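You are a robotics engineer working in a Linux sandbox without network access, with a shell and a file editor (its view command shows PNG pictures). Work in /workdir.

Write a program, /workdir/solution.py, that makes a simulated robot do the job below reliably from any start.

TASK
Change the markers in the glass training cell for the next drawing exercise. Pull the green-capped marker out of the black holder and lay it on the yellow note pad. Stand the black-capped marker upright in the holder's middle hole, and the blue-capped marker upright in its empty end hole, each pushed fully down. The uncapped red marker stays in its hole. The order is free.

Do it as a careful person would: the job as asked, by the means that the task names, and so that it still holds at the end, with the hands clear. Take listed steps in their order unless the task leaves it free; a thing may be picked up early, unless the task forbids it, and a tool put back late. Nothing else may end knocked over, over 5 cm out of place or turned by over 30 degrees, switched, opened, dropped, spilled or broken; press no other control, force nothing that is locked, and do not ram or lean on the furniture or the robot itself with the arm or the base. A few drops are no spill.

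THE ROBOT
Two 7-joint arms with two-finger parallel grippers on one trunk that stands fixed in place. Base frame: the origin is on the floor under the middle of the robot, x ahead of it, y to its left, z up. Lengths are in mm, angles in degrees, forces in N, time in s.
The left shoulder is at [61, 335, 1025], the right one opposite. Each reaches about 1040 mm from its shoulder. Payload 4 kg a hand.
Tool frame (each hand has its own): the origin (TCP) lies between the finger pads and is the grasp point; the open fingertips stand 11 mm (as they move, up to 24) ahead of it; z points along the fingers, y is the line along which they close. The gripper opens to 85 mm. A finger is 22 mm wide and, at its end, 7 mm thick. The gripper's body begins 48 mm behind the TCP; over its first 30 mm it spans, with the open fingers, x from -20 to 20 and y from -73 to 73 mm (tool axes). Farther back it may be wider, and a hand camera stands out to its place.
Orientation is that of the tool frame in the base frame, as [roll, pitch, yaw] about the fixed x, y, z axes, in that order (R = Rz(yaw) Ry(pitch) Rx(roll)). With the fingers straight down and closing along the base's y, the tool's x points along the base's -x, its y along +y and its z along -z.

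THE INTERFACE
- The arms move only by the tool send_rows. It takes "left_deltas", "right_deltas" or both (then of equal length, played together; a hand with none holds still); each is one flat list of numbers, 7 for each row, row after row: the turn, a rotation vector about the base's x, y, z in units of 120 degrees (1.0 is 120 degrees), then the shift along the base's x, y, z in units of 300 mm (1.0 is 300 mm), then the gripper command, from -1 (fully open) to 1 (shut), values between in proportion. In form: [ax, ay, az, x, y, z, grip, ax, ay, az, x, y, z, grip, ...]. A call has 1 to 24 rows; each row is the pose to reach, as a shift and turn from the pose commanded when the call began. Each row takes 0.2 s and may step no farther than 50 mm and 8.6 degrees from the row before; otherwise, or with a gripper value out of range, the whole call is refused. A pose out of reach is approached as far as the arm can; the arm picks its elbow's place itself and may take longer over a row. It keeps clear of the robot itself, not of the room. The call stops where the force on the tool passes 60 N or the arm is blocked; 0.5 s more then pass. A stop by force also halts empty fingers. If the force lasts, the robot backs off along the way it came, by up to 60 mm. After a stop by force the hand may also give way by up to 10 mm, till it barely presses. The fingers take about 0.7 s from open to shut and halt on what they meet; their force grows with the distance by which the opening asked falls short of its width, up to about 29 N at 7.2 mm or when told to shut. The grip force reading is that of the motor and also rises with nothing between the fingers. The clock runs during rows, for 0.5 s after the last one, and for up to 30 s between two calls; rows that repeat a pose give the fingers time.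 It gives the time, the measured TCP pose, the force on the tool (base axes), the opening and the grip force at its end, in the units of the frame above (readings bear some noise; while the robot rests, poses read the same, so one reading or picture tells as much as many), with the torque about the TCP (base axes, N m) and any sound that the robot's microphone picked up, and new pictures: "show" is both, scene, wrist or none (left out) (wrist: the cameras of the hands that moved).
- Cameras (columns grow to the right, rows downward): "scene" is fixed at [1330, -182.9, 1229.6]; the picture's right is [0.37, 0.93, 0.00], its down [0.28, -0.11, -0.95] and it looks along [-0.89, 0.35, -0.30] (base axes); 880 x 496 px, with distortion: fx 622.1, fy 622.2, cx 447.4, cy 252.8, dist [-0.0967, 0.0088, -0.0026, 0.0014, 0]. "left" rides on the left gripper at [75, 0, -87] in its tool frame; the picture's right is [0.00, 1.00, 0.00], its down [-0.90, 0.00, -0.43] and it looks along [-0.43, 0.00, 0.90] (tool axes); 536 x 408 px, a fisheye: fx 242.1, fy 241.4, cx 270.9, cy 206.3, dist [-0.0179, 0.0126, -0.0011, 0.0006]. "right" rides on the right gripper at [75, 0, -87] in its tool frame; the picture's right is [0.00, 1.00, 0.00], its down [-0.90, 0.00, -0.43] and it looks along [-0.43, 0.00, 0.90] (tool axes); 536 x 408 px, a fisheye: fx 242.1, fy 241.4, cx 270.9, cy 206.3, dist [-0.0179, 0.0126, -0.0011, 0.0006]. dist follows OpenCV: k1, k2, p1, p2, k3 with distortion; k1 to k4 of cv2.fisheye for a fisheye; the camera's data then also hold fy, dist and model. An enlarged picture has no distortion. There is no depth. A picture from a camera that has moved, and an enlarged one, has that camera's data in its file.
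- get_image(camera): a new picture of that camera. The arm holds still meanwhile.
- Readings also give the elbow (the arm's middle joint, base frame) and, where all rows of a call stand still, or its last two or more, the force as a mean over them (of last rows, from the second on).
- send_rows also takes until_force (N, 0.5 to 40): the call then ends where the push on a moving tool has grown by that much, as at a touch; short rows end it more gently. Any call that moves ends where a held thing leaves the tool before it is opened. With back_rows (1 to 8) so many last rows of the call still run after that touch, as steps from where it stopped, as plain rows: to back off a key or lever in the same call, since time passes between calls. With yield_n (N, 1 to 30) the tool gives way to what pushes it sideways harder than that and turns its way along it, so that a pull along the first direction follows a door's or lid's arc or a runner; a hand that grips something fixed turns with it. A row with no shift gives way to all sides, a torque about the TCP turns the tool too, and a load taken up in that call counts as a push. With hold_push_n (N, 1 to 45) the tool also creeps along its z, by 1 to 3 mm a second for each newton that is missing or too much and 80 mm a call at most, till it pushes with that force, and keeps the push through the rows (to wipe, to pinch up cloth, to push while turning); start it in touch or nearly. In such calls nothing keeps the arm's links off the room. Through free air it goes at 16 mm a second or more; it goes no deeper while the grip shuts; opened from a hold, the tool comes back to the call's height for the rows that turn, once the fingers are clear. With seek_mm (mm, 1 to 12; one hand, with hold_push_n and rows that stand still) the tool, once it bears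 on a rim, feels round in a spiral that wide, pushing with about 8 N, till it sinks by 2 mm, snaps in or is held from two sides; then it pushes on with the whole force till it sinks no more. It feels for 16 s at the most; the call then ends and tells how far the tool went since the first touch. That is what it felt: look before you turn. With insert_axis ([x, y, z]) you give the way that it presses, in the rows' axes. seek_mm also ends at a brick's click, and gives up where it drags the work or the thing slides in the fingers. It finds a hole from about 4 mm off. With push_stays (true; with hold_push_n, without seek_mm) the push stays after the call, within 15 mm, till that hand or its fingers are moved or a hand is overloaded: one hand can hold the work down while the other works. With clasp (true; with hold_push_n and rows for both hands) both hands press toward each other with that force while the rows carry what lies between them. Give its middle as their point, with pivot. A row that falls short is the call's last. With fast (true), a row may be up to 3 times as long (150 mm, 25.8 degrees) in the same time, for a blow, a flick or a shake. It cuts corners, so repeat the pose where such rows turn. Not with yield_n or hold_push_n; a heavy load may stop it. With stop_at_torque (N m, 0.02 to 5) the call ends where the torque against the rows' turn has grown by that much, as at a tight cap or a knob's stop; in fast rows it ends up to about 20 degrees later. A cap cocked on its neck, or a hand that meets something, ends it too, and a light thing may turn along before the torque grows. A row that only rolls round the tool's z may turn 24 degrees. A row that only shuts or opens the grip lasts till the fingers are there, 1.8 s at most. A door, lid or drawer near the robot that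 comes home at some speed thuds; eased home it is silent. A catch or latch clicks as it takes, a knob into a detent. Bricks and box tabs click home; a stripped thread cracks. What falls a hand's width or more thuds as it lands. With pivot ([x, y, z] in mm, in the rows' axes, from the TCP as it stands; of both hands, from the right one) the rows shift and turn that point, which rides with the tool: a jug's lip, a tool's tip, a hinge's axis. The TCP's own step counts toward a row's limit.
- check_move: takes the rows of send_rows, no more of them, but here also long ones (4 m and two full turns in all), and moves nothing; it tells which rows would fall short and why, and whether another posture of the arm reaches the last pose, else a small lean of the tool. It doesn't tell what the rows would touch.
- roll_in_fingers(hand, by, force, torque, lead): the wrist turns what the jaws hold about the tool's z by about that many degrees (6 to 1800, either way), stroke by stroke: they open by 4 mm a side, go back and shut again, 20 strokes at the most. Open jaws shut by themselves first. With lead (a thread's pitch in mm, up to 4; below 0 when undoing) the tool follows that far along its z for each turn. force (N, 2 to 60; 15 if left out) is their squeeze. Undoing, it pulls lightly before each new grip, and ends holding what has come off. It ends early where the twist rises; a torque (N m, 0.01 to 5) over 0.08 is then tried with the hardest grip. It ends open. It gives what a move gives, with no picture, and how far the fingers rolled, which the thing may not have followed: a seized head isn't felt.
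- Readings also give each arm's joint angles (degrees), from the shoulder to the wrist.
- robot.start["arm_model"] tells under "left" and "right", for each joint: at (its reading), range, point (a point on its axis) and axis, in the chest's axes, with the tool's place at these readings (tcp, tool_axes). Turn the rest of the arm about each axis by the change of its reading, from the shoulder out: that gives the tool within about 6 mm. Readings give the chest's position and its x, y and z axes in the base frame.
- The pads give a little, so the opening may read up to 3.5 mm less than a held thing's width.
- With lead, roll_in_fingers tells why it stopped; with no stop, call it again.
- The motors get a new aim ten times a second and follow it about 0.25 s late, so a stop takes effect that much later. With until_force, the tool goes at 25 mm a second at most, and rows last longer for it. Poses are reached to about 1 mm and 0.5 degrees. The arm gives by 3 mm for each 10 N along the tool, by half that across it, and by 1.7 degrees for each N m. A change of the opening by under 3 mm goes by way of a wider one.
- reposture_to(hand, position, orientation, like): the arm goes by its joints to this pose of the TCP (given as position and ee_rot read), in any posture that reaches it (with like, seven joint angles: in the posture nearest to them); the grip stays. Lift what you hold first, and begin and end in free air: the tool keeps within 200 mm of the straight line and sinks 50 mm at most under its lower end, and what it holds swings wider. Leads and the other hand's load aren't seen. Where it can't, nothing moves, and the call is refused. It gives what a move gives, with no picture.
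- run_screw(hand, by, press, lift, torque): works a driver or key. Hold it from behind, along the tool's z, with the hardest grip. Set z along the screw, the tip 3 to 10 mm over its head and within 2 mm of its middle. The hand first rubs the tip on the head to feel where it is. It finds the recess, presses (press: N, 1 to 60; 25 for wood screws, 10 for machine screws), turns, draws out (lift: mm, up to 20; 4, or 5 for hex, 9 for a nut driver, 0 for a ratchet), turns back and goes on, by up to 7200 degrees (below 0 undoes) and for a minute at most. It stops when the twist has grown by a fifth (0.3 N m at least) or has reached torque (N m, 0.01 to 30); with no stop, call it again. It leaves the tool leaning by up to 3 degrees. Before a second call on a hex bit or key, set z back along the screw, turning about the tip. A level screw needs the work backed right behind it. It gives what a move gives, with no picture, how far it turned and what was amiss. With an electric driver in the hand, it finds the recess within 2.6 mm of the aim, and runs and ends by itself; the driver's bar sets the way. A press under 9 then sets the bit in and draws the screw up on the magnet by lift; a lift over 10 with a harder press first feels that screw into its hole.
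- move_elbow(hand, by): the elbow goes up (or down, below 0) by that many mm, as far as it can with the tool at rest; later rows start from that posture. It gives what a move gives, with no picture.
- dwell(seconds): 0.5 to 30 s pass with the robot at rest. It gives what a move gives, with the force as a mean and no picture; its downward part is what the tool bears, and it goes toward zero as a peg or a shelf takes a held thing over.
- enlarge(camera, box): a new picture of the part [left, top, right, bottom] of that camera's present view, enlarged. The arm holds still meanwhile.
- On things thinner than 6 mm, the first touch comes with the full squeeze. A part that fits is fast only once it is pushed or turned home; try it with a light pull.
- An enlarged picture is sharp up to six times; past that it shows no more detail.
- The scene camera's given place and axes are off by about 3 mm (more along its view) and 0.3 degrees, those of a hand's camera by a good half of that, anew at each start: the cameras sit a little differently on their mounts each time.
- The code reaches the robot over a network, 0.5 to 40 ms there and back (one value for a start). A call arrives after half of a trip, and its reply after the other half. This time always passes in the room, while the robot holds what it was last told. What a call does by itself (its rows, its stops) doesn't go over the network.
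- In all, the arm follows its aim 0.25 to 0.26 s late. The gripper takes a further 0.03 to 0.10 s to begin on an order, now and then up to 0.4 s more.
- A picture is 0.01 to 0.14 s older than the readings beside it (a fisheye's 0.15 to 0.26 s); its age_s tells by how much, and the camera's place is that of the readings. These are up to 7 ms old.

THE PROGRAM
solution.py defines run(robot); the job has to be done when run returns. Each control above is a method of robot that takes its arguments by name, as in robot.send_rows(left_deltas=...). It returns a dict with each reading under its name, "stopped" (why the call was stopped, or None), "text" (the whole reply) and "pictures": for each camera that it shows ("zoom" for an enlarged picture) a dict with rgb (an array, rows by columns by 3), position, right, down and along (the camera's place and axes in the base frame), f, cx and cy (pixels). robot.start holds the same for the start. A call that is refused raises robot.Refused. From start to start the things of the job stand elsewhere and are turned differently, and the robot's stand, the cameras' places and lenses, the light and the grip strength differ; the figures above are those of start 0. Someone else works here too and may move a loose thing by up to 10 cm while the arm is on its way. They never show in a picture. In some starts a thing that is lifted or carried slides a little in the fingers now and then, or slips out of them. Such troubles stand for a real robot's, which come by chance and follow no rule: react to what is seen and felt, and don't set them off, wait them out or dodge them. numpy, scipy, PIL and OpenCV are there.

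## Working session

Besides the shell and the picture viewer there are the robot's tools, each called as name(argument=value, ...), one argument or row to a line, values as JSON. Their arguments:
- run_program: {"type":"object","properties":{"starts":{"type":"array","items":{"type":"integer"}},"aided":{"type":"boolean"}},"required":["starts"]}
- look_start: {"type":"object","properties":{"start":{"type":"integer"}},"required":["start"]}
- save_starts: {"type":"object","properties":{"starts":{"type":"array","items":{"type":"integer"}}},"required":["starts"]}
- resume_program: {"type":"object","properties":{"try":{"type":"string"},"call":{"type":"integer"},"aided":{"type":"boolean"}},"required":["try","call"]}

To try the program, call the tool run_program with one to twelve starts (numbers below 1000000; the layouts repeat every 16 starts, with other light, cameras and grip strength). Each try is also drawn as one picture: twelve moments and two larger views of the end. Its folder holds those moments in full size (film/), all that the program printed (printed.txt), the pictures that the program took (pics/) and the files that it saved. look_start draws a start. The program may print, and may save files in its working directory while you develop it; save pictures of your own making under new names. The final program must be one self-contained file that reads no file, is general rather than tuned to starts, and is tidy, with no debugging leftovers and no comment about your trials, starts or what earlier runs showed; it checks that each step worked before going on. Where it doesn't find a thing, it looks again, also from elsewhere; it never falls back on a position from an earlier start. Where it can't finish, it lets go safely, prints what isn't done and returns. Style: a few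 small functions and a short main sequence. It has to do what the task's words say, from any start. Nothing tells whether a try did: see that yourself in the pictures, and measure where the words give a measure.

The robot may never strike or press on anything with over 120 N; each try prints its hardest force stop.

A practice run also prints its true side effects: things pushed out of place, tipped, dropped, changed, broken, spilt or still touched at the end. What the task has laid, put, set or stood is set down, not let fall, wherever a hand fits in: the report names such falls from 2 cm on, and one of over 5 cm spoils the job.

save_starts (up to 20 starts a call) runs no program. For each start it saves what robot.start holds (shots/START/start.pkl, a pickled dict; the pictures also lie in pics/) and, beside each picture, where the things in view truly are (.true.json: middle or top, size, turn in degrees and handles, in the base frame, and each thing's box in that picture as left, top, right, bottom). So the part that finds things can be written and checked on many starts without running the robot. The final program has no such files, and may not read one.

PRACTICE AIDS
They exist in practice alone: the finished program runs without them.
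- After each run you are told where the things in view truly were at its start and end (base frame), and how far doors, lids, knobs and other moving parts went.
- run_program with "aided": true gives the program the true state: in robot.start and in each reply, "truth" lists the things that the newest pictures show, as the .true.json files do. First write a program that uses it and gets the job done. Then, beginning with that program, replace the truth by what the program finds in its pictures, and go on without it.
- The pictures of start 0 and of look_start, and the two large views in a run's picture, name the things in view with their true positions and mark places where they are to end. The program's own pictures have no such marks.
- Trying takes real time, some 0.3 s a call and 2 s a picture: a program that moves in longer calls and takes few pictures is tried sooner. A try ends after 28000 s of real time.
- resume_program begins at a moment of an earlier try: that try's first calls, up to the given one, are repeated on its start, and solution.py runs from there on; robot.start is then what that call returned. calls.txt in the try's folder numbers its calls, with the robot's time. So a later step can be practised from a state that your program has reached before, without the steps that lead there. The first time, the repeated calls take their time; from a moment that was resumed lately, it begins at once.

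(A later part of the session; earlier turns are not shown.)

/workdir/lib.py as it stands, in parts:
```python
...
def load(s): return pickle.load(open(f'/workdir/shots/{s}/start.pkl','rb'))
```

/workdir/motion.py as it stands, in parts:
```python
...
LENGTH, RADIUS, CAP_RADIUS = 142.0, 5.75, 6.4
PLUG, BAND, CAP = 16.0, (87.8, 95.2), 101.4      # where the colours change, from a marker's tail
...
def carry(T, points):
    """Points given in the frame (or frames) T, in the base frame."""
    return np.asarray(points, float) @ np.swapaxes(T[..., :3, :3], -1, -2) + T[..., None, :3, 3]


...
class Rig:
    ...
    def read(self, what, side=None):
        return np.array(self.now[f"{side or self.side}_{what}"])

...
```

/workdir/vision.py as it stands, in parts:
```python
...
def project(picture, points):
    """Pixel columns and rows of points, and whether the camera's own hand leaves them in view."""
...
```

```bash
cd /workdir && cat t3.py sheet.py lib.py; ls runs runs/005_start0; cat runs/005_start0/printed.txt | head -150
```

```text
exec(open('motion.py').read()); exec(open('vision.py').read())
import pickle,time
np.set_printoptions(precision=1,suppress=True,linewidth=200)
S=pickle.load(open('runs/005_start0/shots.pkl','rb'))
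cell=frame(567.5,26.5,FLOOR,-1.5)
def d(r,off=0):
    if r[0] is None: return 'none'
    T=r[0]@frame(off); return f"{T[:3,3]} x{T[:3,0].round(2)*100} {r[1]:.2f}"
H=frame(789,282,845,.6)
for i in (0,5,12,1,6,11,13,16):
    p=S[i]['pic']; t=time.time(); print(i,S[i]['tag'])
    print('  holder',d(find_holder(p,cell)),' pad',d(find_pad(p,cell)))
    for c in ('green','black','blue'): print('  ',c,d(find_lying(p,c,cell),66),[round(float(find_standing(p,c,H@frame(HOLE_X[h],0,62))[1]),2) for h in ('end','middle')])
    print('  holes',[d(find_hole(p,H@frame(HOLE_X[h],0,62))) for h in ('end','middle')],round(time.time()-t,1))
for i,c in ((2,'green'),(3,'green'),(7,'black'),(8,'black'),(9,'black'),(14,'blue'),(15,'blue')):
    for k in ('pic','zoom'):
        if k in S[i]:
            E=S[i]['tool']@S[i]['held']; r=find_held(S[i][k],c,E)
            print(i,k,carry(inv(E)@r[0],[[0,0,0],[140,0,0]]).ravel(),carry(inv(E)@r[3],[[0,0,0],[140,0,0]]).ravel(),round(r[1],2),round(r[2],2))
import pickle,sys,numpy as np
from PIL import Image,ImageDraw
S=pickle.load(open(sys.argv[1]+'/shots.pkl','rb'))
idx=[int(a) for a in sys.argv[2:]] or range(len(S))
ims=[]
for i in idx:
    s=S[i]
    for k in ('pic','zoom'):
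        if k in s:
            im=Image.fromarray(s[k]['rgb']); ImageDraw.Draw(im).text((3,3),f"{i} {s['tag']}",fill=(255,0,0)); ims.append(im)
W=Image.new('RGB',(536*3,410*((len(ims)+2)//3)+130))
for i,im in enumerate(ims): W.paste(im,(536*(i%3),410*(i//3)))
W.save('pics/a.png')
print([(i,s['tag']) for i,s in enumerate(S)])
import numpy as np, cv2, pickle
from scipy.spatial.transform import Rotation as Rot
def pose(r,h): return np.array(r[h+'_position']), Rot.from_euler('xyz',r[h+'_ee_rot'],degrees=True).as_matrix()
def project(c,P):
    P=np.asarray(P,float); d=P-c['position']
    x,y,z=d@np.array(c['right']),d@np.array(c['down']),d@np.array(c['along'])
    k=c.get('dist'); m=c.get('model')
    if m=='fisheye':
        r=np.hypot(x,y)+1e-9; t=np.arctan2(r,z); s=t*(1+k[0]*t**2+k[1]*t**4+k[2]*t**6+k[3]*t**8)/r; u,v=x*s,y*s
    else:
        u,v=x/z,y/z
        if m=='radial':
            r2=u*u+v*v; s=1+k[0]*r2+k[1]*r2**2+k[4]*r2**3
            u,v=u*s+2*k[2]*u*v+k[3]*(r2+2*u*u), v*s+k[2]*(r2+2*v*v)+2*k[3]*u*v
    return np.stack([c['f']*u+c['cx'],c.get('fy',c['f'])*v+c['cy']],-1)
def ray(c,uv):
    uv=np.asarray(uv,float).reshape(-1,1,2); K=np.array([[c['f'],0,c['cx']],[0,c.get('fy',c['f']),c['cy']],[0,0,1]])
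    m=c.get('model')
    if m=='fisheye':
        k=c['dist']; p=(uv[:,0]-K[:2,2])/[K[0,0],K[1,1]]; r=np.linalg.norm(p,axis=1)+1e-9; t=r.copy()
        for _ in range(8): t=r/(1+k[0]*t**2+k[1]*t**4+k[2]*t**6+k[3]*t**8)
        d=np.c_[p*(np.sin(t)/r)[:,None],np.cos(t)]
    else:
        p=cv2.undistortPoints(uv,K,np.array(c['dist']) if m=='radial' else None)[:,0]; d=np.c_[p,np.ones(len(p))]
    d=d@np.array([c['right'],c['down'],c['along']]); return d/np.linalg.norm(d,axis=1,keepdims=True)
def onz(c,uv,z):
    d=ray(c,uv); return c['position']+d*((z-c['position'][2])/d[:,2])[:,None]
def onplane(c,uv,k,val):
    d=ray(c,uv); return c['position']+d*((val-c['position'][k])/d[:,k])[:,None]
def tri(obs):
    A=np.zeros((3,3));b=np.zeros(3)
    for c,uv in obs:
        d=ray(c,uv)[0]; M=np.eye(3)-np.outer(d,d); A+=M; b+=M@np.array(c['position'])
    return np.linalg.solve(A,b)
def load(s): return pickle.load(open(f'/workdir/shots/{s}/start.pkl','rb'))
runs:
002_start0
003_start0
004_start0
005_start0

runs/005_start0:
calls.txt
film
film.png
pics
printed.txt
shots.pkl
solution.py
travel right 0 7.0 2.9 5
   leg 1.8 [ 26.  17.  -9.  67.   4. 101. 143.] off 1.2 [ 408.4 -119.6 1156.2] 85.2 None
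   leg 3.0 [ 25.   8.  -5.  78.   3. 100. 144.] off 1.7 [ 361.4 -178.2 1154.6] 85.2 None
   leg 4.2 [ 22.  -1.  -0.  88.   2.  99. 144.] off 3.9 [ 313.8 -234.7 1152.7] 85.2 None
   leg 5.4 [ 19. -11.   5.  97.   2.  99. 145.] off 0.5 [ 266.7 -292.8 1151.1] 85.2 None
   leg 6.6 [ 16. -22.  12. 104.   5.  98. 146.] off 0.1 [ 220.  -350.2 1149.9] 85.2 None
fingers 0.25 [ 366.3  277.6 1191.4] F [-0.2 -0.5  0.4] w 32.1 0.0 None
travel left 0 4.7 17.2 7
   leg 11.3 [ 18.   1.  -3.  77.   1.  99. 138.] off 0.3 [ 371.2  213.9 1203.5] 32.1 None
   leg 13.6 [ 22.   3.  -8.  73.   2.  96. 106.] off 1.0 [ 383.4  157.7 1210.9] 32.1 None
   leg 15.9 [ 26.   7. -10.  70.   4.  93.  76.] off 2.2 [ 406.7  114.9 1208.7] 32.1 None
   leg 18.0 [27. 12. -9. 67.  5. 90. 48.] off 4.0 [ 444.6   88.1 1194.9] 32.1 None
   leg 20.0 [28. 18. -6. 63.  6. 87. 22.] off 0.8 [ 496.4   77.2 1169.2] 32.1 None
   leg 22.0 [28. 26. -2. 58.  6. 84. -2.] off 1.2 [ 560.1   79.  1135. ] 32.1 None
   leg 23.9 [ 27.  33.   3.  53.   5.  80. -26.] off 0.2 [ 629.7   88.1 1094.8] 32.1 None
survey [('green marker', [739.0, 281.0, 943.0], 180.0, 0), ('black marker', [672.0, 255.0, 851.0], 159.0, 89), ('blue marker', [766.0, 122.0, 851.0], -90.0, 89), ('marker cap', [739.0, 281.0, 999.0], 180.0, 0), ('marker cap', [655.0, 202.0, 852.0], 159.0, 89), ('marker cap', [822.0, 124.0, 852.0], -90.0, 89), ('red marker', [816.0, 282.0, 943.0], 180.0, 0), ('black marker holder', [789.0, 282.0, 876.0], -179.0, 0)]
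travel left 4 4.0 4.4 4
   leg 27.3 [ 30.  38.  -1.  54.  21.  81. -50.] off 0.8 [ 644.7  115.3 1063.6] 32.1 None
   leg 29.2 [ 32.  43.  -4.  56.  38.  82. -74.] off 1.9 [ 660.4  141.8 1032.1] 32.1 None
   leg 31.1 [ 34.  50.  -6.  59.  55.  85. -98.] off 1.8 [ 675.6  169.1 1000.9] 32.1 None
   leg 33.1 [  33.   57.   -8.   64.   70.   88. -122.] off 2.9 [691.7 196.1 969. ] 32.1 None
green [('green marker', [739.0, 281.0, 943.0], 180.0, 0), ('black marker', [672.0, 255.0, 851.0], 159.0, 89), ('blue marker', [766.0, 122.0, 851.0], -90.0, 89), ('marker cap', [739.0, 281.0, 999.0], 180.0, 0), ('marker cap', [655.0, 202.0, 852.0], 159.0, 89), ('red marker', [816.0, 282.0, 943.0], 180.0, 0), ('black marker holder', [789.0, 282.0, 876.0], -179.0, 0), ('marker cap', [822.0, 124.0, 852.0], -90.0, 89)]
move 36.7 [728.2 262.2 949. ] [727.  263.1 948. ] F [ 1.  -0.7 -0.9] w 32.1 None
fingers 1.0 [727.  263.1 948. ] F [ 0.7 -0.3  0.4] w 10.4 28.4 None
move 39.7 [728.2 262.2 951. ] [729.  262.  951.8] F [ 0.2 -0.7  0. ] w 10.4 None
move 40.7 [728.2 262.2 953. ] [728.  262.4 953.1] F [ 0.8 -0.5 -0.5] w 10.4 None
move 41.6 [728.2 262.2 955. ] [729.  262.1 954.4] F [-0.5  0.   0.1] w 10.4 None
move 42.7 [728.2 262.2 957. ] [727.9 261.9 957.3] F [-0.2  0.1  0.1] w 10.4 None
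move 45.4 [728.2 262.2 999. ] [727.7 262.5 999.9] F [-0.5 -0.5  0. ] w 10.4 None
pulled [('green marker', [738.0, 281.0, 994.0], 171.0, 0), ('black marker', [672.0, 255.0, 851.0], 159.0, 89), ('blue marker', [766.0, 122.0, 851.0], -90.0, 89), ('marker cap', [738.0, 281.0, 1050.0], 171.0, 0), ('red marker', [816.0, 282.0, 943.0], 180.0, 0), ('black marker holder', [789.0, 282.0, 876.0], -179.0, 0), ('marker cap', [655.0, 202.0, 852.0], 159.0, 89), ('marker cap', [822.0, 124.0, 852.0], -90.0, 89)]
travel left 4 6.1 8.4 5
   leg 48.8 [  32.   51.   -0.   55.   52.   79. -121.] off 1.9 [ 721.5  195.4 1002. ] 10.4 None
   leg 50.5 [  33.   50.    5.   48.   30.   77. -125.] off 0.4 [ 715.5  128.5 1000.9] 10.4 None
   leg 52.4 [  33.   49.   11.   44.    7.   74. -129.] off 0.6 [708.4  59.8 992.1] 10.4 None
   leg 54.2 [  34.   50.   18.   44.  -15.   70. -131.] off 0.9 [701.8  -9.1 979. ] 10.4 None
   leg 56.0 [  36.   52.   24.   47.  -37.   65. -133.] off 1.2 [694.4 -78.6 960.8] 10.4 None
over [('green marker', [697.0, -83.0, 940.0], -150.0, 90), ('black marker', [672.0, 255.0, 851.0], 159.0, 89), ('blue marker', [766.0, 122.0, 851.0], -90.0, 89), ('marker cap', [669.0, -35.0, 940.0], -150.0, 90), ('marker cap', [822.0, 124.0, 852.0], -90.0, 89), ('marker cap', [655.0, 202.0, 852.0], 159.0, 89), ('red marker', [816.0, 282.0, 943.0], 180.0, 0), ('black marker holder', [789.0, 282.0, 876.0], -179.0, 0)]
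move 58.6 [694.5 -79.1 892.9] [694.7 -79.2 891.9] F [ 0.3  0.1 -0.8] w 10.4 None
move 62.4 [694.5 -79.1 872.9] [694.6 -79.4 879.9] F [0.1 0.  1.4] w 10.4 stopped in row 16 (left hand): the force on the tool changed by as much as was asked; the commanded pose now lies on the row's line, as far along as the tool got
fingers 0.25 [694.7 -79.3 879.9] F [ 0.3 -1.   0.2] w 31.9 0.1 None
move 65.7 [694.5 -79.1 960.9] [695.1 -79.1 960.6] F [-0.4  0.2 -0.7] w 31.9 None
laid [('green marker', [697.0, -84.0, 859.0], -150.0, 89), ('black marker', [672.0, 255.0, 851.0], 159.0, 89), ('blue marker', [766.0, 122.0, 851.0], -90.0, 89), ('marker cap', [670.0, -35.0, 860.0], -150.0, 89), ('marker cap', [822.0, 124.0, 852.0], -90.0, 89), ('marker cap', [655.0, 202.0, 852.0], 159.0, 89), ('red marker', [816.0, 282.0, 943.0], 180.0, 0), ('black marker holder', [789.0, 282.0, 876.0], -179.0, 0)]
travel left 0 2.8 3.7 5
   leg 68.9 [  36.   48.   23.   49.  -30.   68. -111.] off 0.4 [682.1 -45.9 987.1] 31.9 None
   leg 70.8 [ 36.  45.  24.  50. -25.  72. -88.] off 2.2 [ 668.7  -12.2 1014. ] 31.9 None
   leg 72.7 [ 36.  41.  24.  52. -19.  75. -64.] off 2.4 [ 655.7   21.4 1042. ] 31.9 None
   leg 74.6 [ 37.  38.  24.  53. -14.  77. -41.] off 2.6 [ 643.4   55.  1067.7] 31.9 None
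   leg 76.5 [ 37.  34.  24.  54.  -9.  80. -18.] off 1.4 [ 630.    88.  1095.3] 31.9 None
survey [('green marker', [697.0, -84.0, 859.0], -150.0, 89), ('black marker', [672.0, 255.0, 851.0], 159.0, 89), ('blue marker', [766.0, 122.0, 851.0], -90.0, 89), ('marker cap', [670.0, -35.0, 860.0], -150.0, 89), ('marker cap', [655.0, 202.0, 852.0], 159.0, 89), ('marker cap', [822.0, 124.0, 852.0], -90.0, 89), ('red marker', [816.0, 282.0, 943.0], 180.0, 0), ('black marker holder', [789.0, 282.0, 876.0], -179.0, 0)]
travel left 0 7.6 3.1 5
   leg 79.8 [35. 36. 23. 55. -4. 80.  4.] off 1.4 [ 638.2  121.  1068.2] 31.9 None
   leg 81.6 [34. 38. 23. 56. -1. 79. 26.] off 2.4 [ 646.4  152.2 1041.8] 31.9 None
   leg 83.5 [33. 41. 23. 57.  2. 78. 48.] off 3.2 [ 654.4  184.9 1016.3] 31.9 None
   leg 85.3 [31. 43. 23. 58.  6. 77. 70.] off 0.3 [661.8 217.1 989.6] 31.9 None
   leg 87.1 [30. 46. 23. 59.  9. 75. 92.] off 2.3 [670.3 249.2 962.9] 31.9 None
hover black [('green marker', [697.0, -84.0, 859.0], -150.0, 89), ('black marker', [672.0, 255.0, 851.0], 159.0, 89), ('blue marker', [766.0, 122.0, 851.0], -90.0, 89), ('marker cap', [655.0, 202.0, 852.0], 159.0, 89), ('black marker holder', [789.0, 282.0, 876.0], -179.0, 0), ('red marker', [816.0, 282.0, 943.0], 180.0, 0), ('marker cap', [822.0, 124.0, 852.0], -90.0, 89), ('marker cap', [670.0, -35.0, 860.0], -150.0, 89)]
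move 89.9 [670.2 249.3 880.9] [669.8 248.4 881.6] F [ 0.3  0.5 -0.2] w 31.9 None
move 93.1 [670.2 249.3 866.9] [670.5 250.2 871. ] F [-0.3 -0.4  0.6] w 31.9 stopped in row 14 (left hand): the force on the tool changed by as much as was asked; the commanded pose now lies on the row's line, as far along as the tool got
move 93.9 [670.2 249.3 872.9] [669.7 249.1 872.9] F [-0.4  0.1  0.2] w 31.9 None
fingers 1.0 [669.7 249.1 872.9] F [ 0.6 -0.2 -0.7] w 10.4 28.8 None
move 97.5 [670.2 249.3 962.9] [669.8 249.  962.7] F [-0.5  0.3 -0.3] w 10.4 None
lifted black [('green marker', [697.0, -84.0, 859.0], -150.0, 89), ('black marker', [672.0, 256.0, 941.0], 162.0, 90), ('blue marker', [766.0, 122.0, 851.0], -90.0, 89), ('marker cap', [655.0, 202.0, 941.0], 162.0, 90), ('black marker holder', [789.0, 282.0, 876.0], -179.0, 0), ('red marker', [816.0, 282.0, 943.0], 180.0, 0), ('marker cap', [822.0, 124.0, 852.0], -90.0, 89), ('marker cap', [670.0, -35.0, 860.0], -150.0, 89)]
travel left 3 5.3 10.0 7
   leg 101.3 [30. 46. 17. 60. 19. 74. 61.] off 1.2 [677.5 244.  967.6] 10.4 None
   leg 103.5 [32. 47. 15. 61. 27. 73. 31.] off 0.6 [684.5 238.2 973. ] 10.4 None
   leg 105.7 [34. 47. 13. 63. 35. 72.  2.] off 0.5 [691.4 232.1 978.4] 10.4 None
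   leg 107.9 [ 36.  48.  12.  65.  43.  71. -28.] off 1.1 [698.1 226.6 983.7] 10.4 None
   leg 110.1 [ 37.  48.  10.  67.  50.  70. -57.] off 1.5 [705.2 221.9 988.9] 10.4 None
   leg 112.3 [ 38.  49.   9.  70.  58.  70. -87.] off 1.5 [712.3 216.2 993.7] 10.4 None
   leg 114.5 [  39.   50.    8.   73.   65.   69. -117.] off 1.6 [719.7 210.7 999.1] 10.4 None
before middle [('green marker', [697.0, -84.0, 859.0], -150.0, 89), ('black marker', [733.0, 228.0, 992.0], -112.0, 1), ('blue marker', [766.0, 122.0, 851.0], -90.0, 89), ('marker cap', [733.0, 228.0, 1048.0], -112.0, 1), ('red marker', [816.0, 282.0, 943.0], 180.0, 0), ('black marker holder', [789.0, 282.0, 876.0], -179.0, 0), ('marker cap', [822.0, 124.0, 852.0], -90.0, 89), ('marker cap', [670.0, -35.0, 860.0], -150.0, 89)]
move 117.2 [763.6 264.8 994. ] [762.9 263.2 993.9] F [-0.3  0.1  0.1] w 10.4 None
move 118.0 [763.6 264.8 985. ] [763.5 266.1 985. ] F [ 0.1  0.1 -0.4] w 10.4 None
above middle [('green marker', [697.0, -84.0, 859.0], -150.0, 89), ('black marker', [777.0, 282.0, 977.0], -112.0, 1), ('blue marker', [766.0, 122.0, 851.0], -90.0, 89), ('marker cap', [777.0, 283.0, 1033.0], -112.0, 1), ('red marker', [816.0, 282.0, 943.0], 180.0, 0), ('black marker holder', [789.0, 282.0, 876.0], -179.0, 0), ('marker cap', [822.0, 124.0, 852.0], -90.0, 89), ('marker cap', [670.0, -35.0, 860.0], -150.0, 89)]
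move 122.9 [763.6 264.8 969. ] [764.8 265.1 969.9] F [-0.2 -0.8 -0.3] w 10.4 None
move 128.0 [763.6 264.8 943. ] [762.6 265.5 949.8] F [ 0.1 -1.   8.4] w 10.4 None
in middle [('green marker', [697.0, -84.0, 859.0], -150.0, 89), ('black marker', [777.0, 282.0, 943.0], -112.0, 1), ('blue marker', [766.0, 122.0, 851.0], -90.0, 89), ('marker cap', [776.0, 282.0, 999.0], -112.0, 1), ('red marker', [816.0, 282.0, 943.0], 180.0, 0), ('black marker holder', [789.0, 282.0, 876.0], -179.0, 0), ('marker cap', [822.0, 124.0, 852.0], -90.0, 89), ('marker cap', [670.0, -35.0, 860.0], -150.0, 89)]
fingers 0.25 [762.4 265.5 949.9] F [ 0.3 -0.4  0.7] w 32.6 0.0 None
move 133.2 [723.3 215.8 998.6] [723.3 214.8 992. ] F [-0.6 -0.3 -0.1] w 32.6 None
stood middle [('green marker', [697.0, -84.0, 859.0], -150.0, 89), ('black marker', [777.0, 282.0, 943.0], -111.0, 0), ('blue marker', [766.0, 122.0, 851.0], -90.0, 89), ('marker cap', [777.0, 282.0, 999.0], -111.0, 0), ('red marker', [816.0, 282.0, 943.0], 180.0, 0), ('black marker holder', [789.0, 282.0, 876.0], -179.0, 0), ('marker cap', [822.0, 124.0, 852.0], -90.0, 89), ('marker cap', [670.0, -35.0, 860.0], -150.0, 89)]
travel left 0 3.8 4.3 4
   leg 136.5 [ 39.  45.   9.  66.  49.  70. -93.] off 1.2 [ 699.7  182.8 1017.4] 32.6 None
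   leg 138.4 [ 37.  40.   8.  61.  33.  73. -70.] off 0.9 [ 676.4  151.5 1042.7] 32.6 None
   leg 140.3 [ 34.  36.   9.  57.  17.  76. -47.] off 0.3 [ 653.1  120.5 1069. ] 31.9 None
   leg 142.2 [ 30.  33.   9.  53.   1.  80. -23.] off 1.8 [ 629.7   88.2 1095.6] 32.2 None
survey [('green marker', [697.0, -84.0, 859.0], -150.0, 89), ('black marker', [777.0, 282.0, 943.0], -111.0, 0), ('blue marker', [766.0, 122.0, 851.0], -90.0, 89), ('marker cap', [777.0, 282.0, 999.0], -111.0, 0), ('marker cap', [670.0, -35.0, 860.0], -150.0, 89), ('marker cap', [822.0, 124.0, 852.0], -90.0, 89), ('red marker', [816.0, 282.0, 943.0], 180.0, 0), ('black marker holder', [789.0, 282.0, 876.0], -179.0, 0)]
travel left 0 6.7 1.3 3
   leg 144.7 [ 26.  41.   8.  47.   1.  79. -22.] off 0.2 [ 676.8   99.6 1050. ] 32.2 None
   leg 145.7 [ 23.  49.   8.  40.  -1.  78. -20.] off 0.5 [ 724.6  111.3 1006.8] 32.2 None
   leg 146.8 [ 20.  57.   8.  32.  -2.  77. -19.] off 0.9 [771.9 122.6 962.1] 32.2 None
hover blue [('green marker', [697.0, -84.0, 859.0], -150.0, 89), ('black marker', [777.0, 282.0, 943.0], -111.0, 0), ('blue marker', [766.0, 122.0, 851.0], -90.0, 89), ('marker cap', [822.0, 124.0, 852.0], -90.0, 89), ('marker cap', [777.0, 282.0, 999.0], -111.0, 0), ('red marker', [816.0, 282.0, 943.0], 180.0, 0), ('black marker holder', [789.0, 282.0, 876.0], -179.0, 0), ('marker cap', [670.0, -35.0, 860.0], -150.0, 89)]
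move 149.6 [772.  122.2 880.5] [772.8 122.5 880.4] F [0.1 0.7 0. ] w 32.2 None
move 152.7 [772.  122.2 866.5] [771.9 121.2 870.4] F [ 0.5 -0.1  0.4] w 32.2 stopped in row 13 (left hand): the force on the tool changed by as much as was asked; the commanded pose now lies on the row's line, as far along as the tool got
move 153.5 [772.  122.2 872.5] [771.7 122.6 872.5] F [ 0.2 -0.5 -0.9] w 32.2 None
fingers 1.0 [771.7 122.8 872.3] F [-0.5 -0.1  0.3] w 10.3 28.4 None
move 157.1 [772.  122.2 962.5] [772.6 122.1 961.7] F [0.8 0.4 0.1] w 10.3 None
lifted blue [('green marker', [697.0, -84.0, 859.0], -150.0, 89), ('black marker', [777.0, 282.0, 943.0], -111.0, 0), ('blue marker', [767.0, 122.0, 941.0], -90.0, 89), ('marker cap', [823.0, 124.0, 942.0], -89.0, 89), ('marker cap', [777.0, 282.0, 999.0], -111.0, 0), ('red marker', [816.0, 282.0, 943.0], 180.0, 0), ('black marker holder', [789.0, 282.0, 876.0], -179.0, 0), ('marker cap', [670.0, -35.0, 860.0], -150.0, 89)]
travel left 0 8.3 4.4 5
   leg 160.5 [20. 56. 12. 34. -9. 78.  3.] off 0.6 [758.3 124.4 961.1] 10.3 None
   leg 162.3 [ 20.  55.  16.  36. -16.  80.  25.] off 1.4 [743.9 127.9 958.7] 10.3 None
   leg 164.1 [ 20.  55.  21.  38. -24.  83.  47.] off 3.2 [729.6 131.2 956.5] 10.3 None
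   leg 166.0 [ 20.  54.  26.  40. -32.  85.  69.] off 3.8 [715.  134.5 954.5] 10.3 None
   leg 167.8 [ 20.  54.  31.  43. -39.  88.  91.] off 0.3 [699.8 137.4 952.7] 10.3 None
over [('green marker', [697.0, -84.0, 859.0], -150.0, 89), ('black marker', [777.0, 282.0, 943.0], -111.0, 0), ('blue marker', [700.0, 143.0, 932.0], 179.0, 89), ('marker cap', [700.0, 87.0, 933.0], 179.0, 89), ('marker cap', [777.0, 282.0, 999.0], -111.0, 0), ('black marker holder', [789.0, 282.0, 876.0], -179.0, 0), ('red marker', [816.0, 282.0, 943.0], 180.0, 0), ('marker cap', [670.0, -35.0, 860.0], -150.0, 89)]
move 170.4 [700.  137.5 884.5] [700.5 138.1 884.6] F [-0.9 -0.3 -0.7] w 10.3 None
move 174.2 [700.  137.5 864.5] [700.  136.7 872.1] F [-0.7  0.1  1.7] w 10.3 stopped in row 16 (left hand): the force on the tool changed by as much as was asked; the commanded pose now lies on the row's line, as far along as the tool got
fingers 0.25 [700.  136.7 872.1] F [ 0.1  0.3 -0.1] w 31.9 0.1 None
move 177.4 [700.  137.5 952.5] [699.5 137.  952.4] F [0.  0.2 0.3] w 31.9 None
laid [('green marker', [697.0, -84.0, 859.0], -150.0, 89), ('black marker', [777.0, 282.0, 943.0], -111.0, 0), ('blue marker', [702.0, 143.0, 851.0], 177.0, 89), ('marker cap', [702.0, 86.0, 852.0], 178.0, 89), ('marker cap', [777.0, 282.0, 999.0], -111.0, 0), ('black marker holder', [789.0, 282.0, 876.0], -179.0, 0), ('red marker', [816.0, 282.0, 943.0], 180.0, 0), ('marker cap', [670.0, -35.0, 860.0], -150.0, 89)]
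Traceback (most recent call last):
  File "solution.py", line 339, in run
    pick(rig, 'blue', 25)
    ~~~~^^^^^^^^^^^^^^^^^
  File "solution.py", line 262, in pick
    rig.travel([[up(T, 90), T]])
    ~~~~~~~~~~^^^^^^^^^^^^^^^^^^
  File "solution.py", line 177, in travel
    raise Trouble("no clear way for the arm")
<run_path>.Trouble: no clear way for the arm
```

```bash
cd /workdir && python sheet.py runs/005_start0 0 1 2 7 8 9 && python t3.py
```

```text
[(0, 'survey'), (1, 'green'), (2, 'pulled'), (3, 'over'), (4, 'laid'), (5, 'survey'), (6, 'hover black'), (7, 'lifted black'), (8, 'before middle'), (9, 'above middle'), (10, 'in middle'), (11, 'stood middle'), (12, 'survey'), (13, 'hover blue'), (14, 'lifted blue'), (15, 'over'), (16, 'laid')]
0 survey
  holder [785.2 275.5 845. ] x[100.  -5.   0.] 0.95  pad [695.8 -77.8 852. ] x[95. 32.  0.] 0.60
   green none [0.84, 0.1]
   black [673.2 252.2 850.8] x[-32. -95.   0.] 0.96 [0.39, 0.35]
   blue [764.8 120.2 850.8] x[100.   4.   0.] 0.86 [0.21, 0.16]
  holes ['[729.1 296.8 907. ] x[100.   1.   0.] 0.53', '[775.9 276.9 907. ] x[100.   1.   0.] 0.84'] 9.6
5 survey
  holder [785.9 274.4 845. ] x[100.  -2.   0.] 0.98  pad [694.5 -77.9 852. ] x[95. 32.  0.] 0.57
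   green [697.7 -86.4 850.8] x[-50.  86.   0.] 0.79 [0.06, 0.12]
   black [673.2 252.6 850.8] x[-32. -95.   0.] 0.95 [0.1, 0.36]
   blue [764.9 120.3 850.8] x[100.   4.   0.] 0.87 [0.1, 0.18]
  holes ['[738.1 276.6 907. ] x[100.   1.   0.] 0.85', '[775.9 277.1 907. ] x[100.   1.   0.] 0.85'] 8.0
12 survey
  holder [785.8 274.2 845. ] x[100.  -2.   0.] 0.94  pad [694.4 -77.9 852. ] x[95. 32.  0.] 0.59
   green [697.9 -86.5 850.8] x[-51.  86.   0.] 0.79 [0.06, 0.2]
   black [917.4 264.6 850.8] x[-28. -96.   0.] 0.54 [0.1, 0.81]
   blue [765.  120.1 850.8] x[100.   4.   0.] 0.87 [0.1, 0.36]
  holes ['[738.3 276.5 907. ] x[100.   1.   0.] 0.86', '[773.  299.4 907. ] x[100.   1.   0.] 0.47'] 9.1
1 green
  holder [787.3 278.4 845. ] x[100.  -1.   0.] 0.92  pad [956.9 302.  852. ] x[81. 58.  0.] 0.23
   green none [0.95, 0.05]
   black [1003.2  275.8  850.8] x[-94. -34.   0.] 0.47 [0.43, 0.11]
   blue none [0.19, 0.27]
  holes ['[729.  286.2 907. ] x[100.   1.   0.] 0.30', '[777.3 280.8 907. ] x[100.   1.   0.] 0.90'] 6.9
6 hover black
  holder none  pad [638.7 255.8 852. ] x[  3. 100.   0.] 0.29
   green none [0.0, 0.0]
   black [672.6 257.9 850.8] x[-31. -95.   0.] 0.99 [0.0, 0.0]
   blue [764.5 126.5 850.8] x[100.   3.   0.] 0.84 [0.0, 0.0]
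  holes ['[736.1 279.7 907. ] x[100.   1.   0.] 0.21', '[762.3 272.4 907. ] x[100.   1.   0.] 0.00'] 8.0
11 stood middle
  holder [788.1 278.9 845. ] x[100.  -1.   0.] 0.76  pad [958.4 308.4 852. ] x[84. 54.  0.] 0.30
   green none [0.13, 0.23]
   black [851.  387.7 850.8] x[   6. -100.    0.] 0.45 [0.36, 0.95]
   blue none [0.26, 0.41]
  holes ['[750.9 287.8 907. ] x[100.   1.   0.] 0.00', '[773.2 267.8 907. ] x[100.   1.   0.] 0.31'] 5.1
13 hover blue
  holder [790.2 275.  845. ] x[ 98. -22.   0.] 0.63  pad [948.7 -70.9 852. ] x[-53.  85.   0.] 0.30
   green none [0.0, 0.0]
   black [882.9 228.8 850.8] x[ 48. -88.   0.] 0.44 [0.0, 0.0]
   blue [766.4 121.5 850.8] x[100.   3.   0.] 0.94 [0.0, 0.0]
  holes ['[729.1 271.4 907. ] x[100.   1.   0.] 0.00', '[785.8 296.8 907. ] x[100.   1.   0.] 0.38'] 8.2
16 laid
  holder [821.8  -9.  845. ] x[-10. 100.   0.] 0.26  pad [692.7 -73.2 852. ] x[95. 31.  0.] 0.43
   green [698.3 -84.3 850.8] x[-54.  84.   0.] 0.73 [0.0, 0.0]
   black [900.5   4.8 850.8] x[   8. -100.    0.] 0.45 [0.0, 0.0]
   blue [701.4 142.8 850.8] x[   0. -100.    0.] 0.95 [0.0, 0.0]
  holes ['[729.1 271.4 907. ] x[100.   1.   0.] 0.00', '[767.6 271.8 907. ] x[100.   1.   0.] 0.00'] 5.6
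2 pic [ -1.9  -0.3  -0.6 138.1  -0.3  -1.4] [-10.9  -0.7  -3.6 129.   -0.7  -8.8] 0.83 0.71
3 pic [ -2.7  -0.7  -1.4 137.2  -0.7  -3.5] [-11.6  -1.   -3.7 128.2  -1.  -11.1] 0.83 0.72
7 pic [  0.6  -0.5  38.6 127.1  -0.5 -21.4] [ -0.8  -0.3  39.7 121.3  -0.3 -29. ] 0.9 0.65
8 pic [-11.4  -0.4  19.8 122.   -0.4 -22.6] [ -6.2  -0.3  36.9 115.4  -0.3 -32.6] 0.77 0.58
8 zoom [-14.6  -0.6   9.7 122.5  -0.6 -18.9] [-11.6  -0.4  25.3 118.3  -0.4 -27.1] 0.75 0.59
9 pic [-10.   -0.3   2.2 129.5  -0.3 -10.1] [-17.   -1.1   0.4 122.1  -1.1 -15.9] 0.9 0.83
9 zoom [-31.4  -0.5 -39.8  96.5  -0.5  17.2] [-29.1  -0.5 -38.5  98.8  -0.5  18.4] 0.52 0.41
14 pic [ -0.3  -0.8  -1.1 139.7  -0.8  -3.9] [  1.9  -0.8   0.4 141.8  -0.8   3. ] 0.94 0.91
15 pic [ -0.2  -0.3  -1.  139.8  -0.3  -4.4] [  1.1  -0.    0.  141.1  -0.   -1.2] 0.95 0.91
```

View /workdir/pics/a.png

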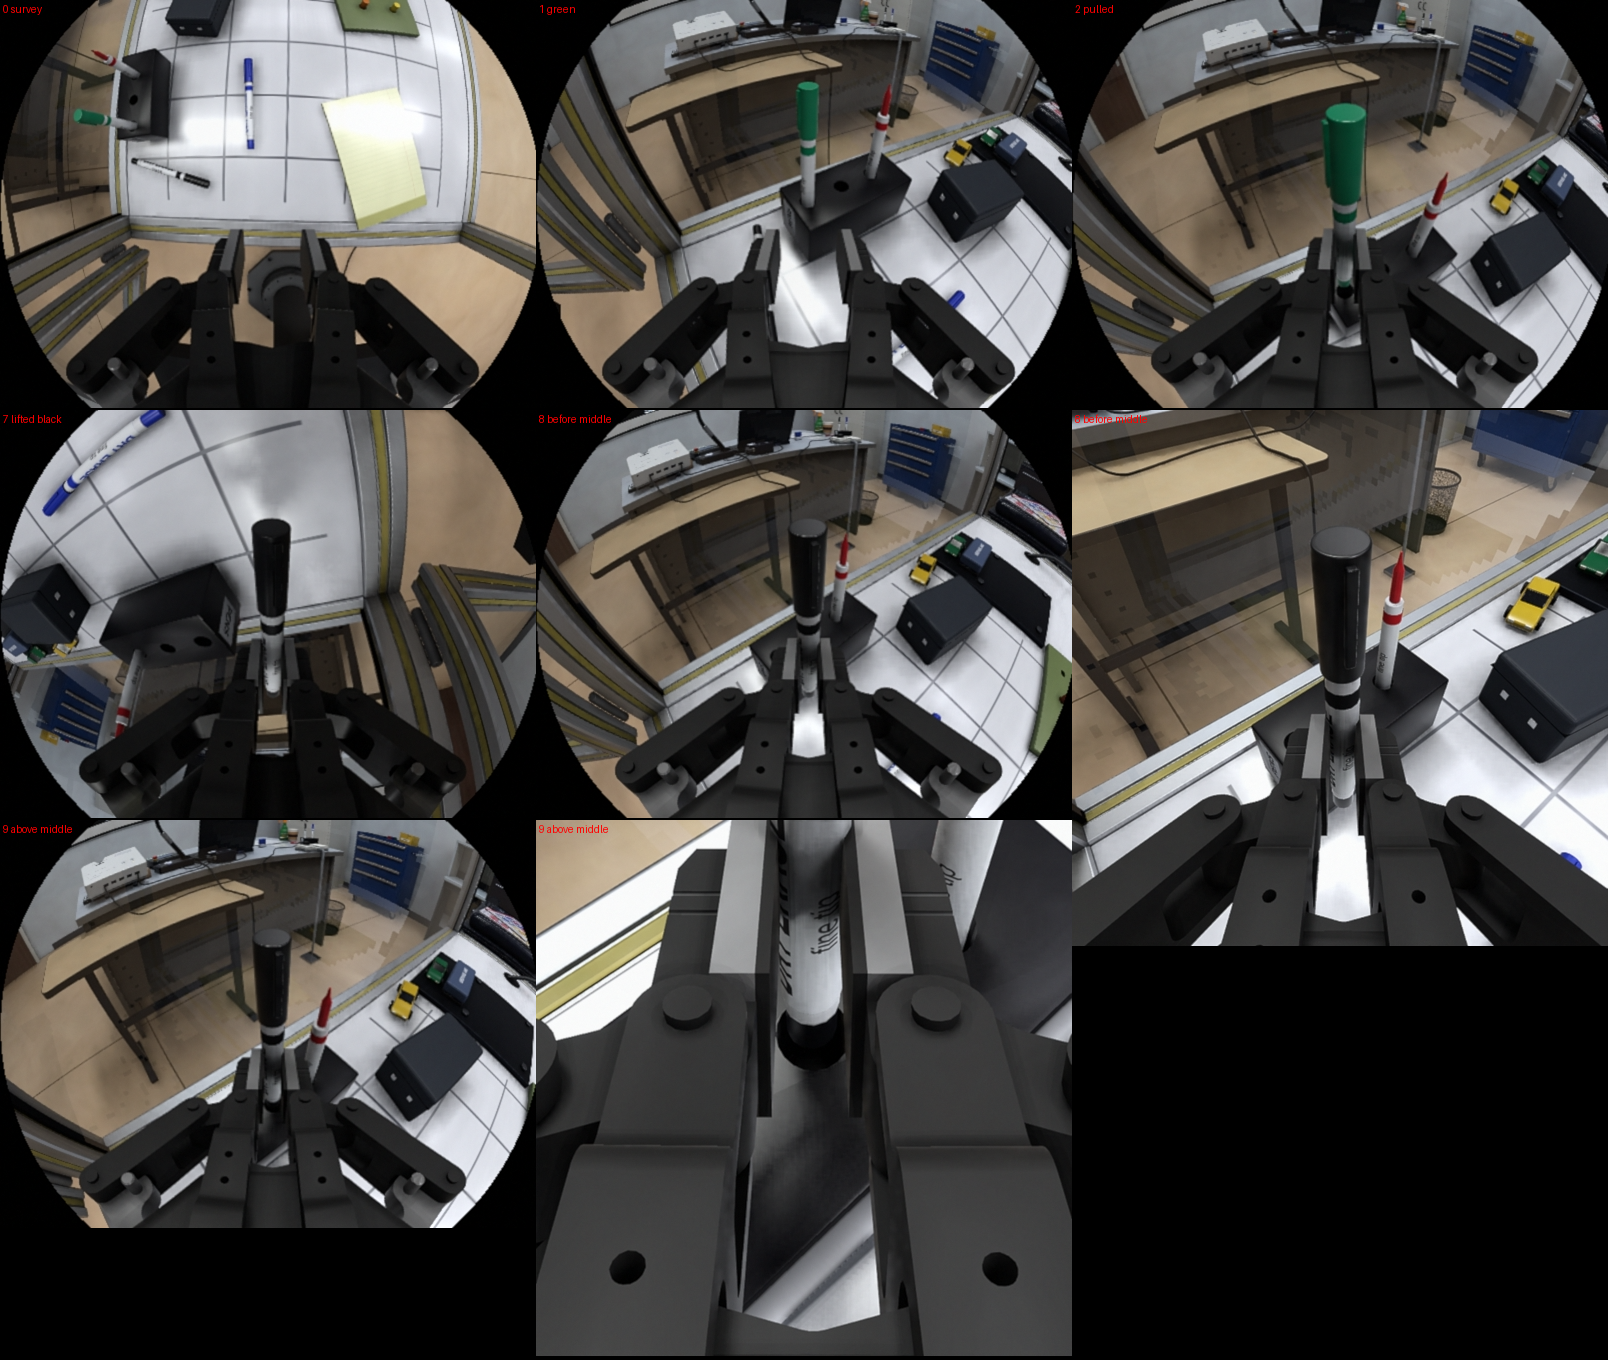

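```bash
cd /workdir && cat > ov.py <<'EOF'
exec(open('motion.py').read()); exec(open('vision.py').read())
import pickle,sys
from PIL import Image,ImageDraw
S=pickle.load(open('runs/005_start0/shots.pkl','rb'))
def draw(pic,T,box,k):
    im=Image.fromarray((255*(pic['rgb']/255.)**0.6).astype(np.uint8)).crop(box); im=im.resize((im.width*k,im.height*k),Image.BICUBIC); d=ImageDraw.Draw(im)
    a=np.linspace(-np.pi,np.pi,25)
    for x,r in ((0,5),(PLUG,RADIUS),(BAND[0],RADIUS),(BAND[1],RADIUS),(CAP,CAP_RADIUS),(LENGTH,CAP_RADIUS)):
        aa=a if x==LENGTH else a[6:19:2]
        u,v,_=project(pic,carry(T,np.c_[aa*0+x,r*np.sin(aa),r*np.cos(aa)]))
        for p,q in zip(u,v):
            p=(p+.5-box[0])*k;q=(q+.5-box[1])*k; d.ellipse([p-1,q-1,p+1,q+1],fill=(255,0,0))
    return im
if __name__=='__main__':
    ims=[draw(S[i]['pic'],S[i]['tool']@S[i]['held'],(236,90,306,330),4) for i in (2,7,8,9,14)]
    ims.append(draw(S[8]['zoom'],S[8]['tool']@S[8]['held'],(200,100,340,420),3))
    W=Image.new('RGB',(sum(i.width for i in ims),960)); x=0
    for im in ims: W.paste(im,(x,0)); x+=im.width
    W.save('pics/a.png')
EOF
python ov.py
```

```text
(no output)
```

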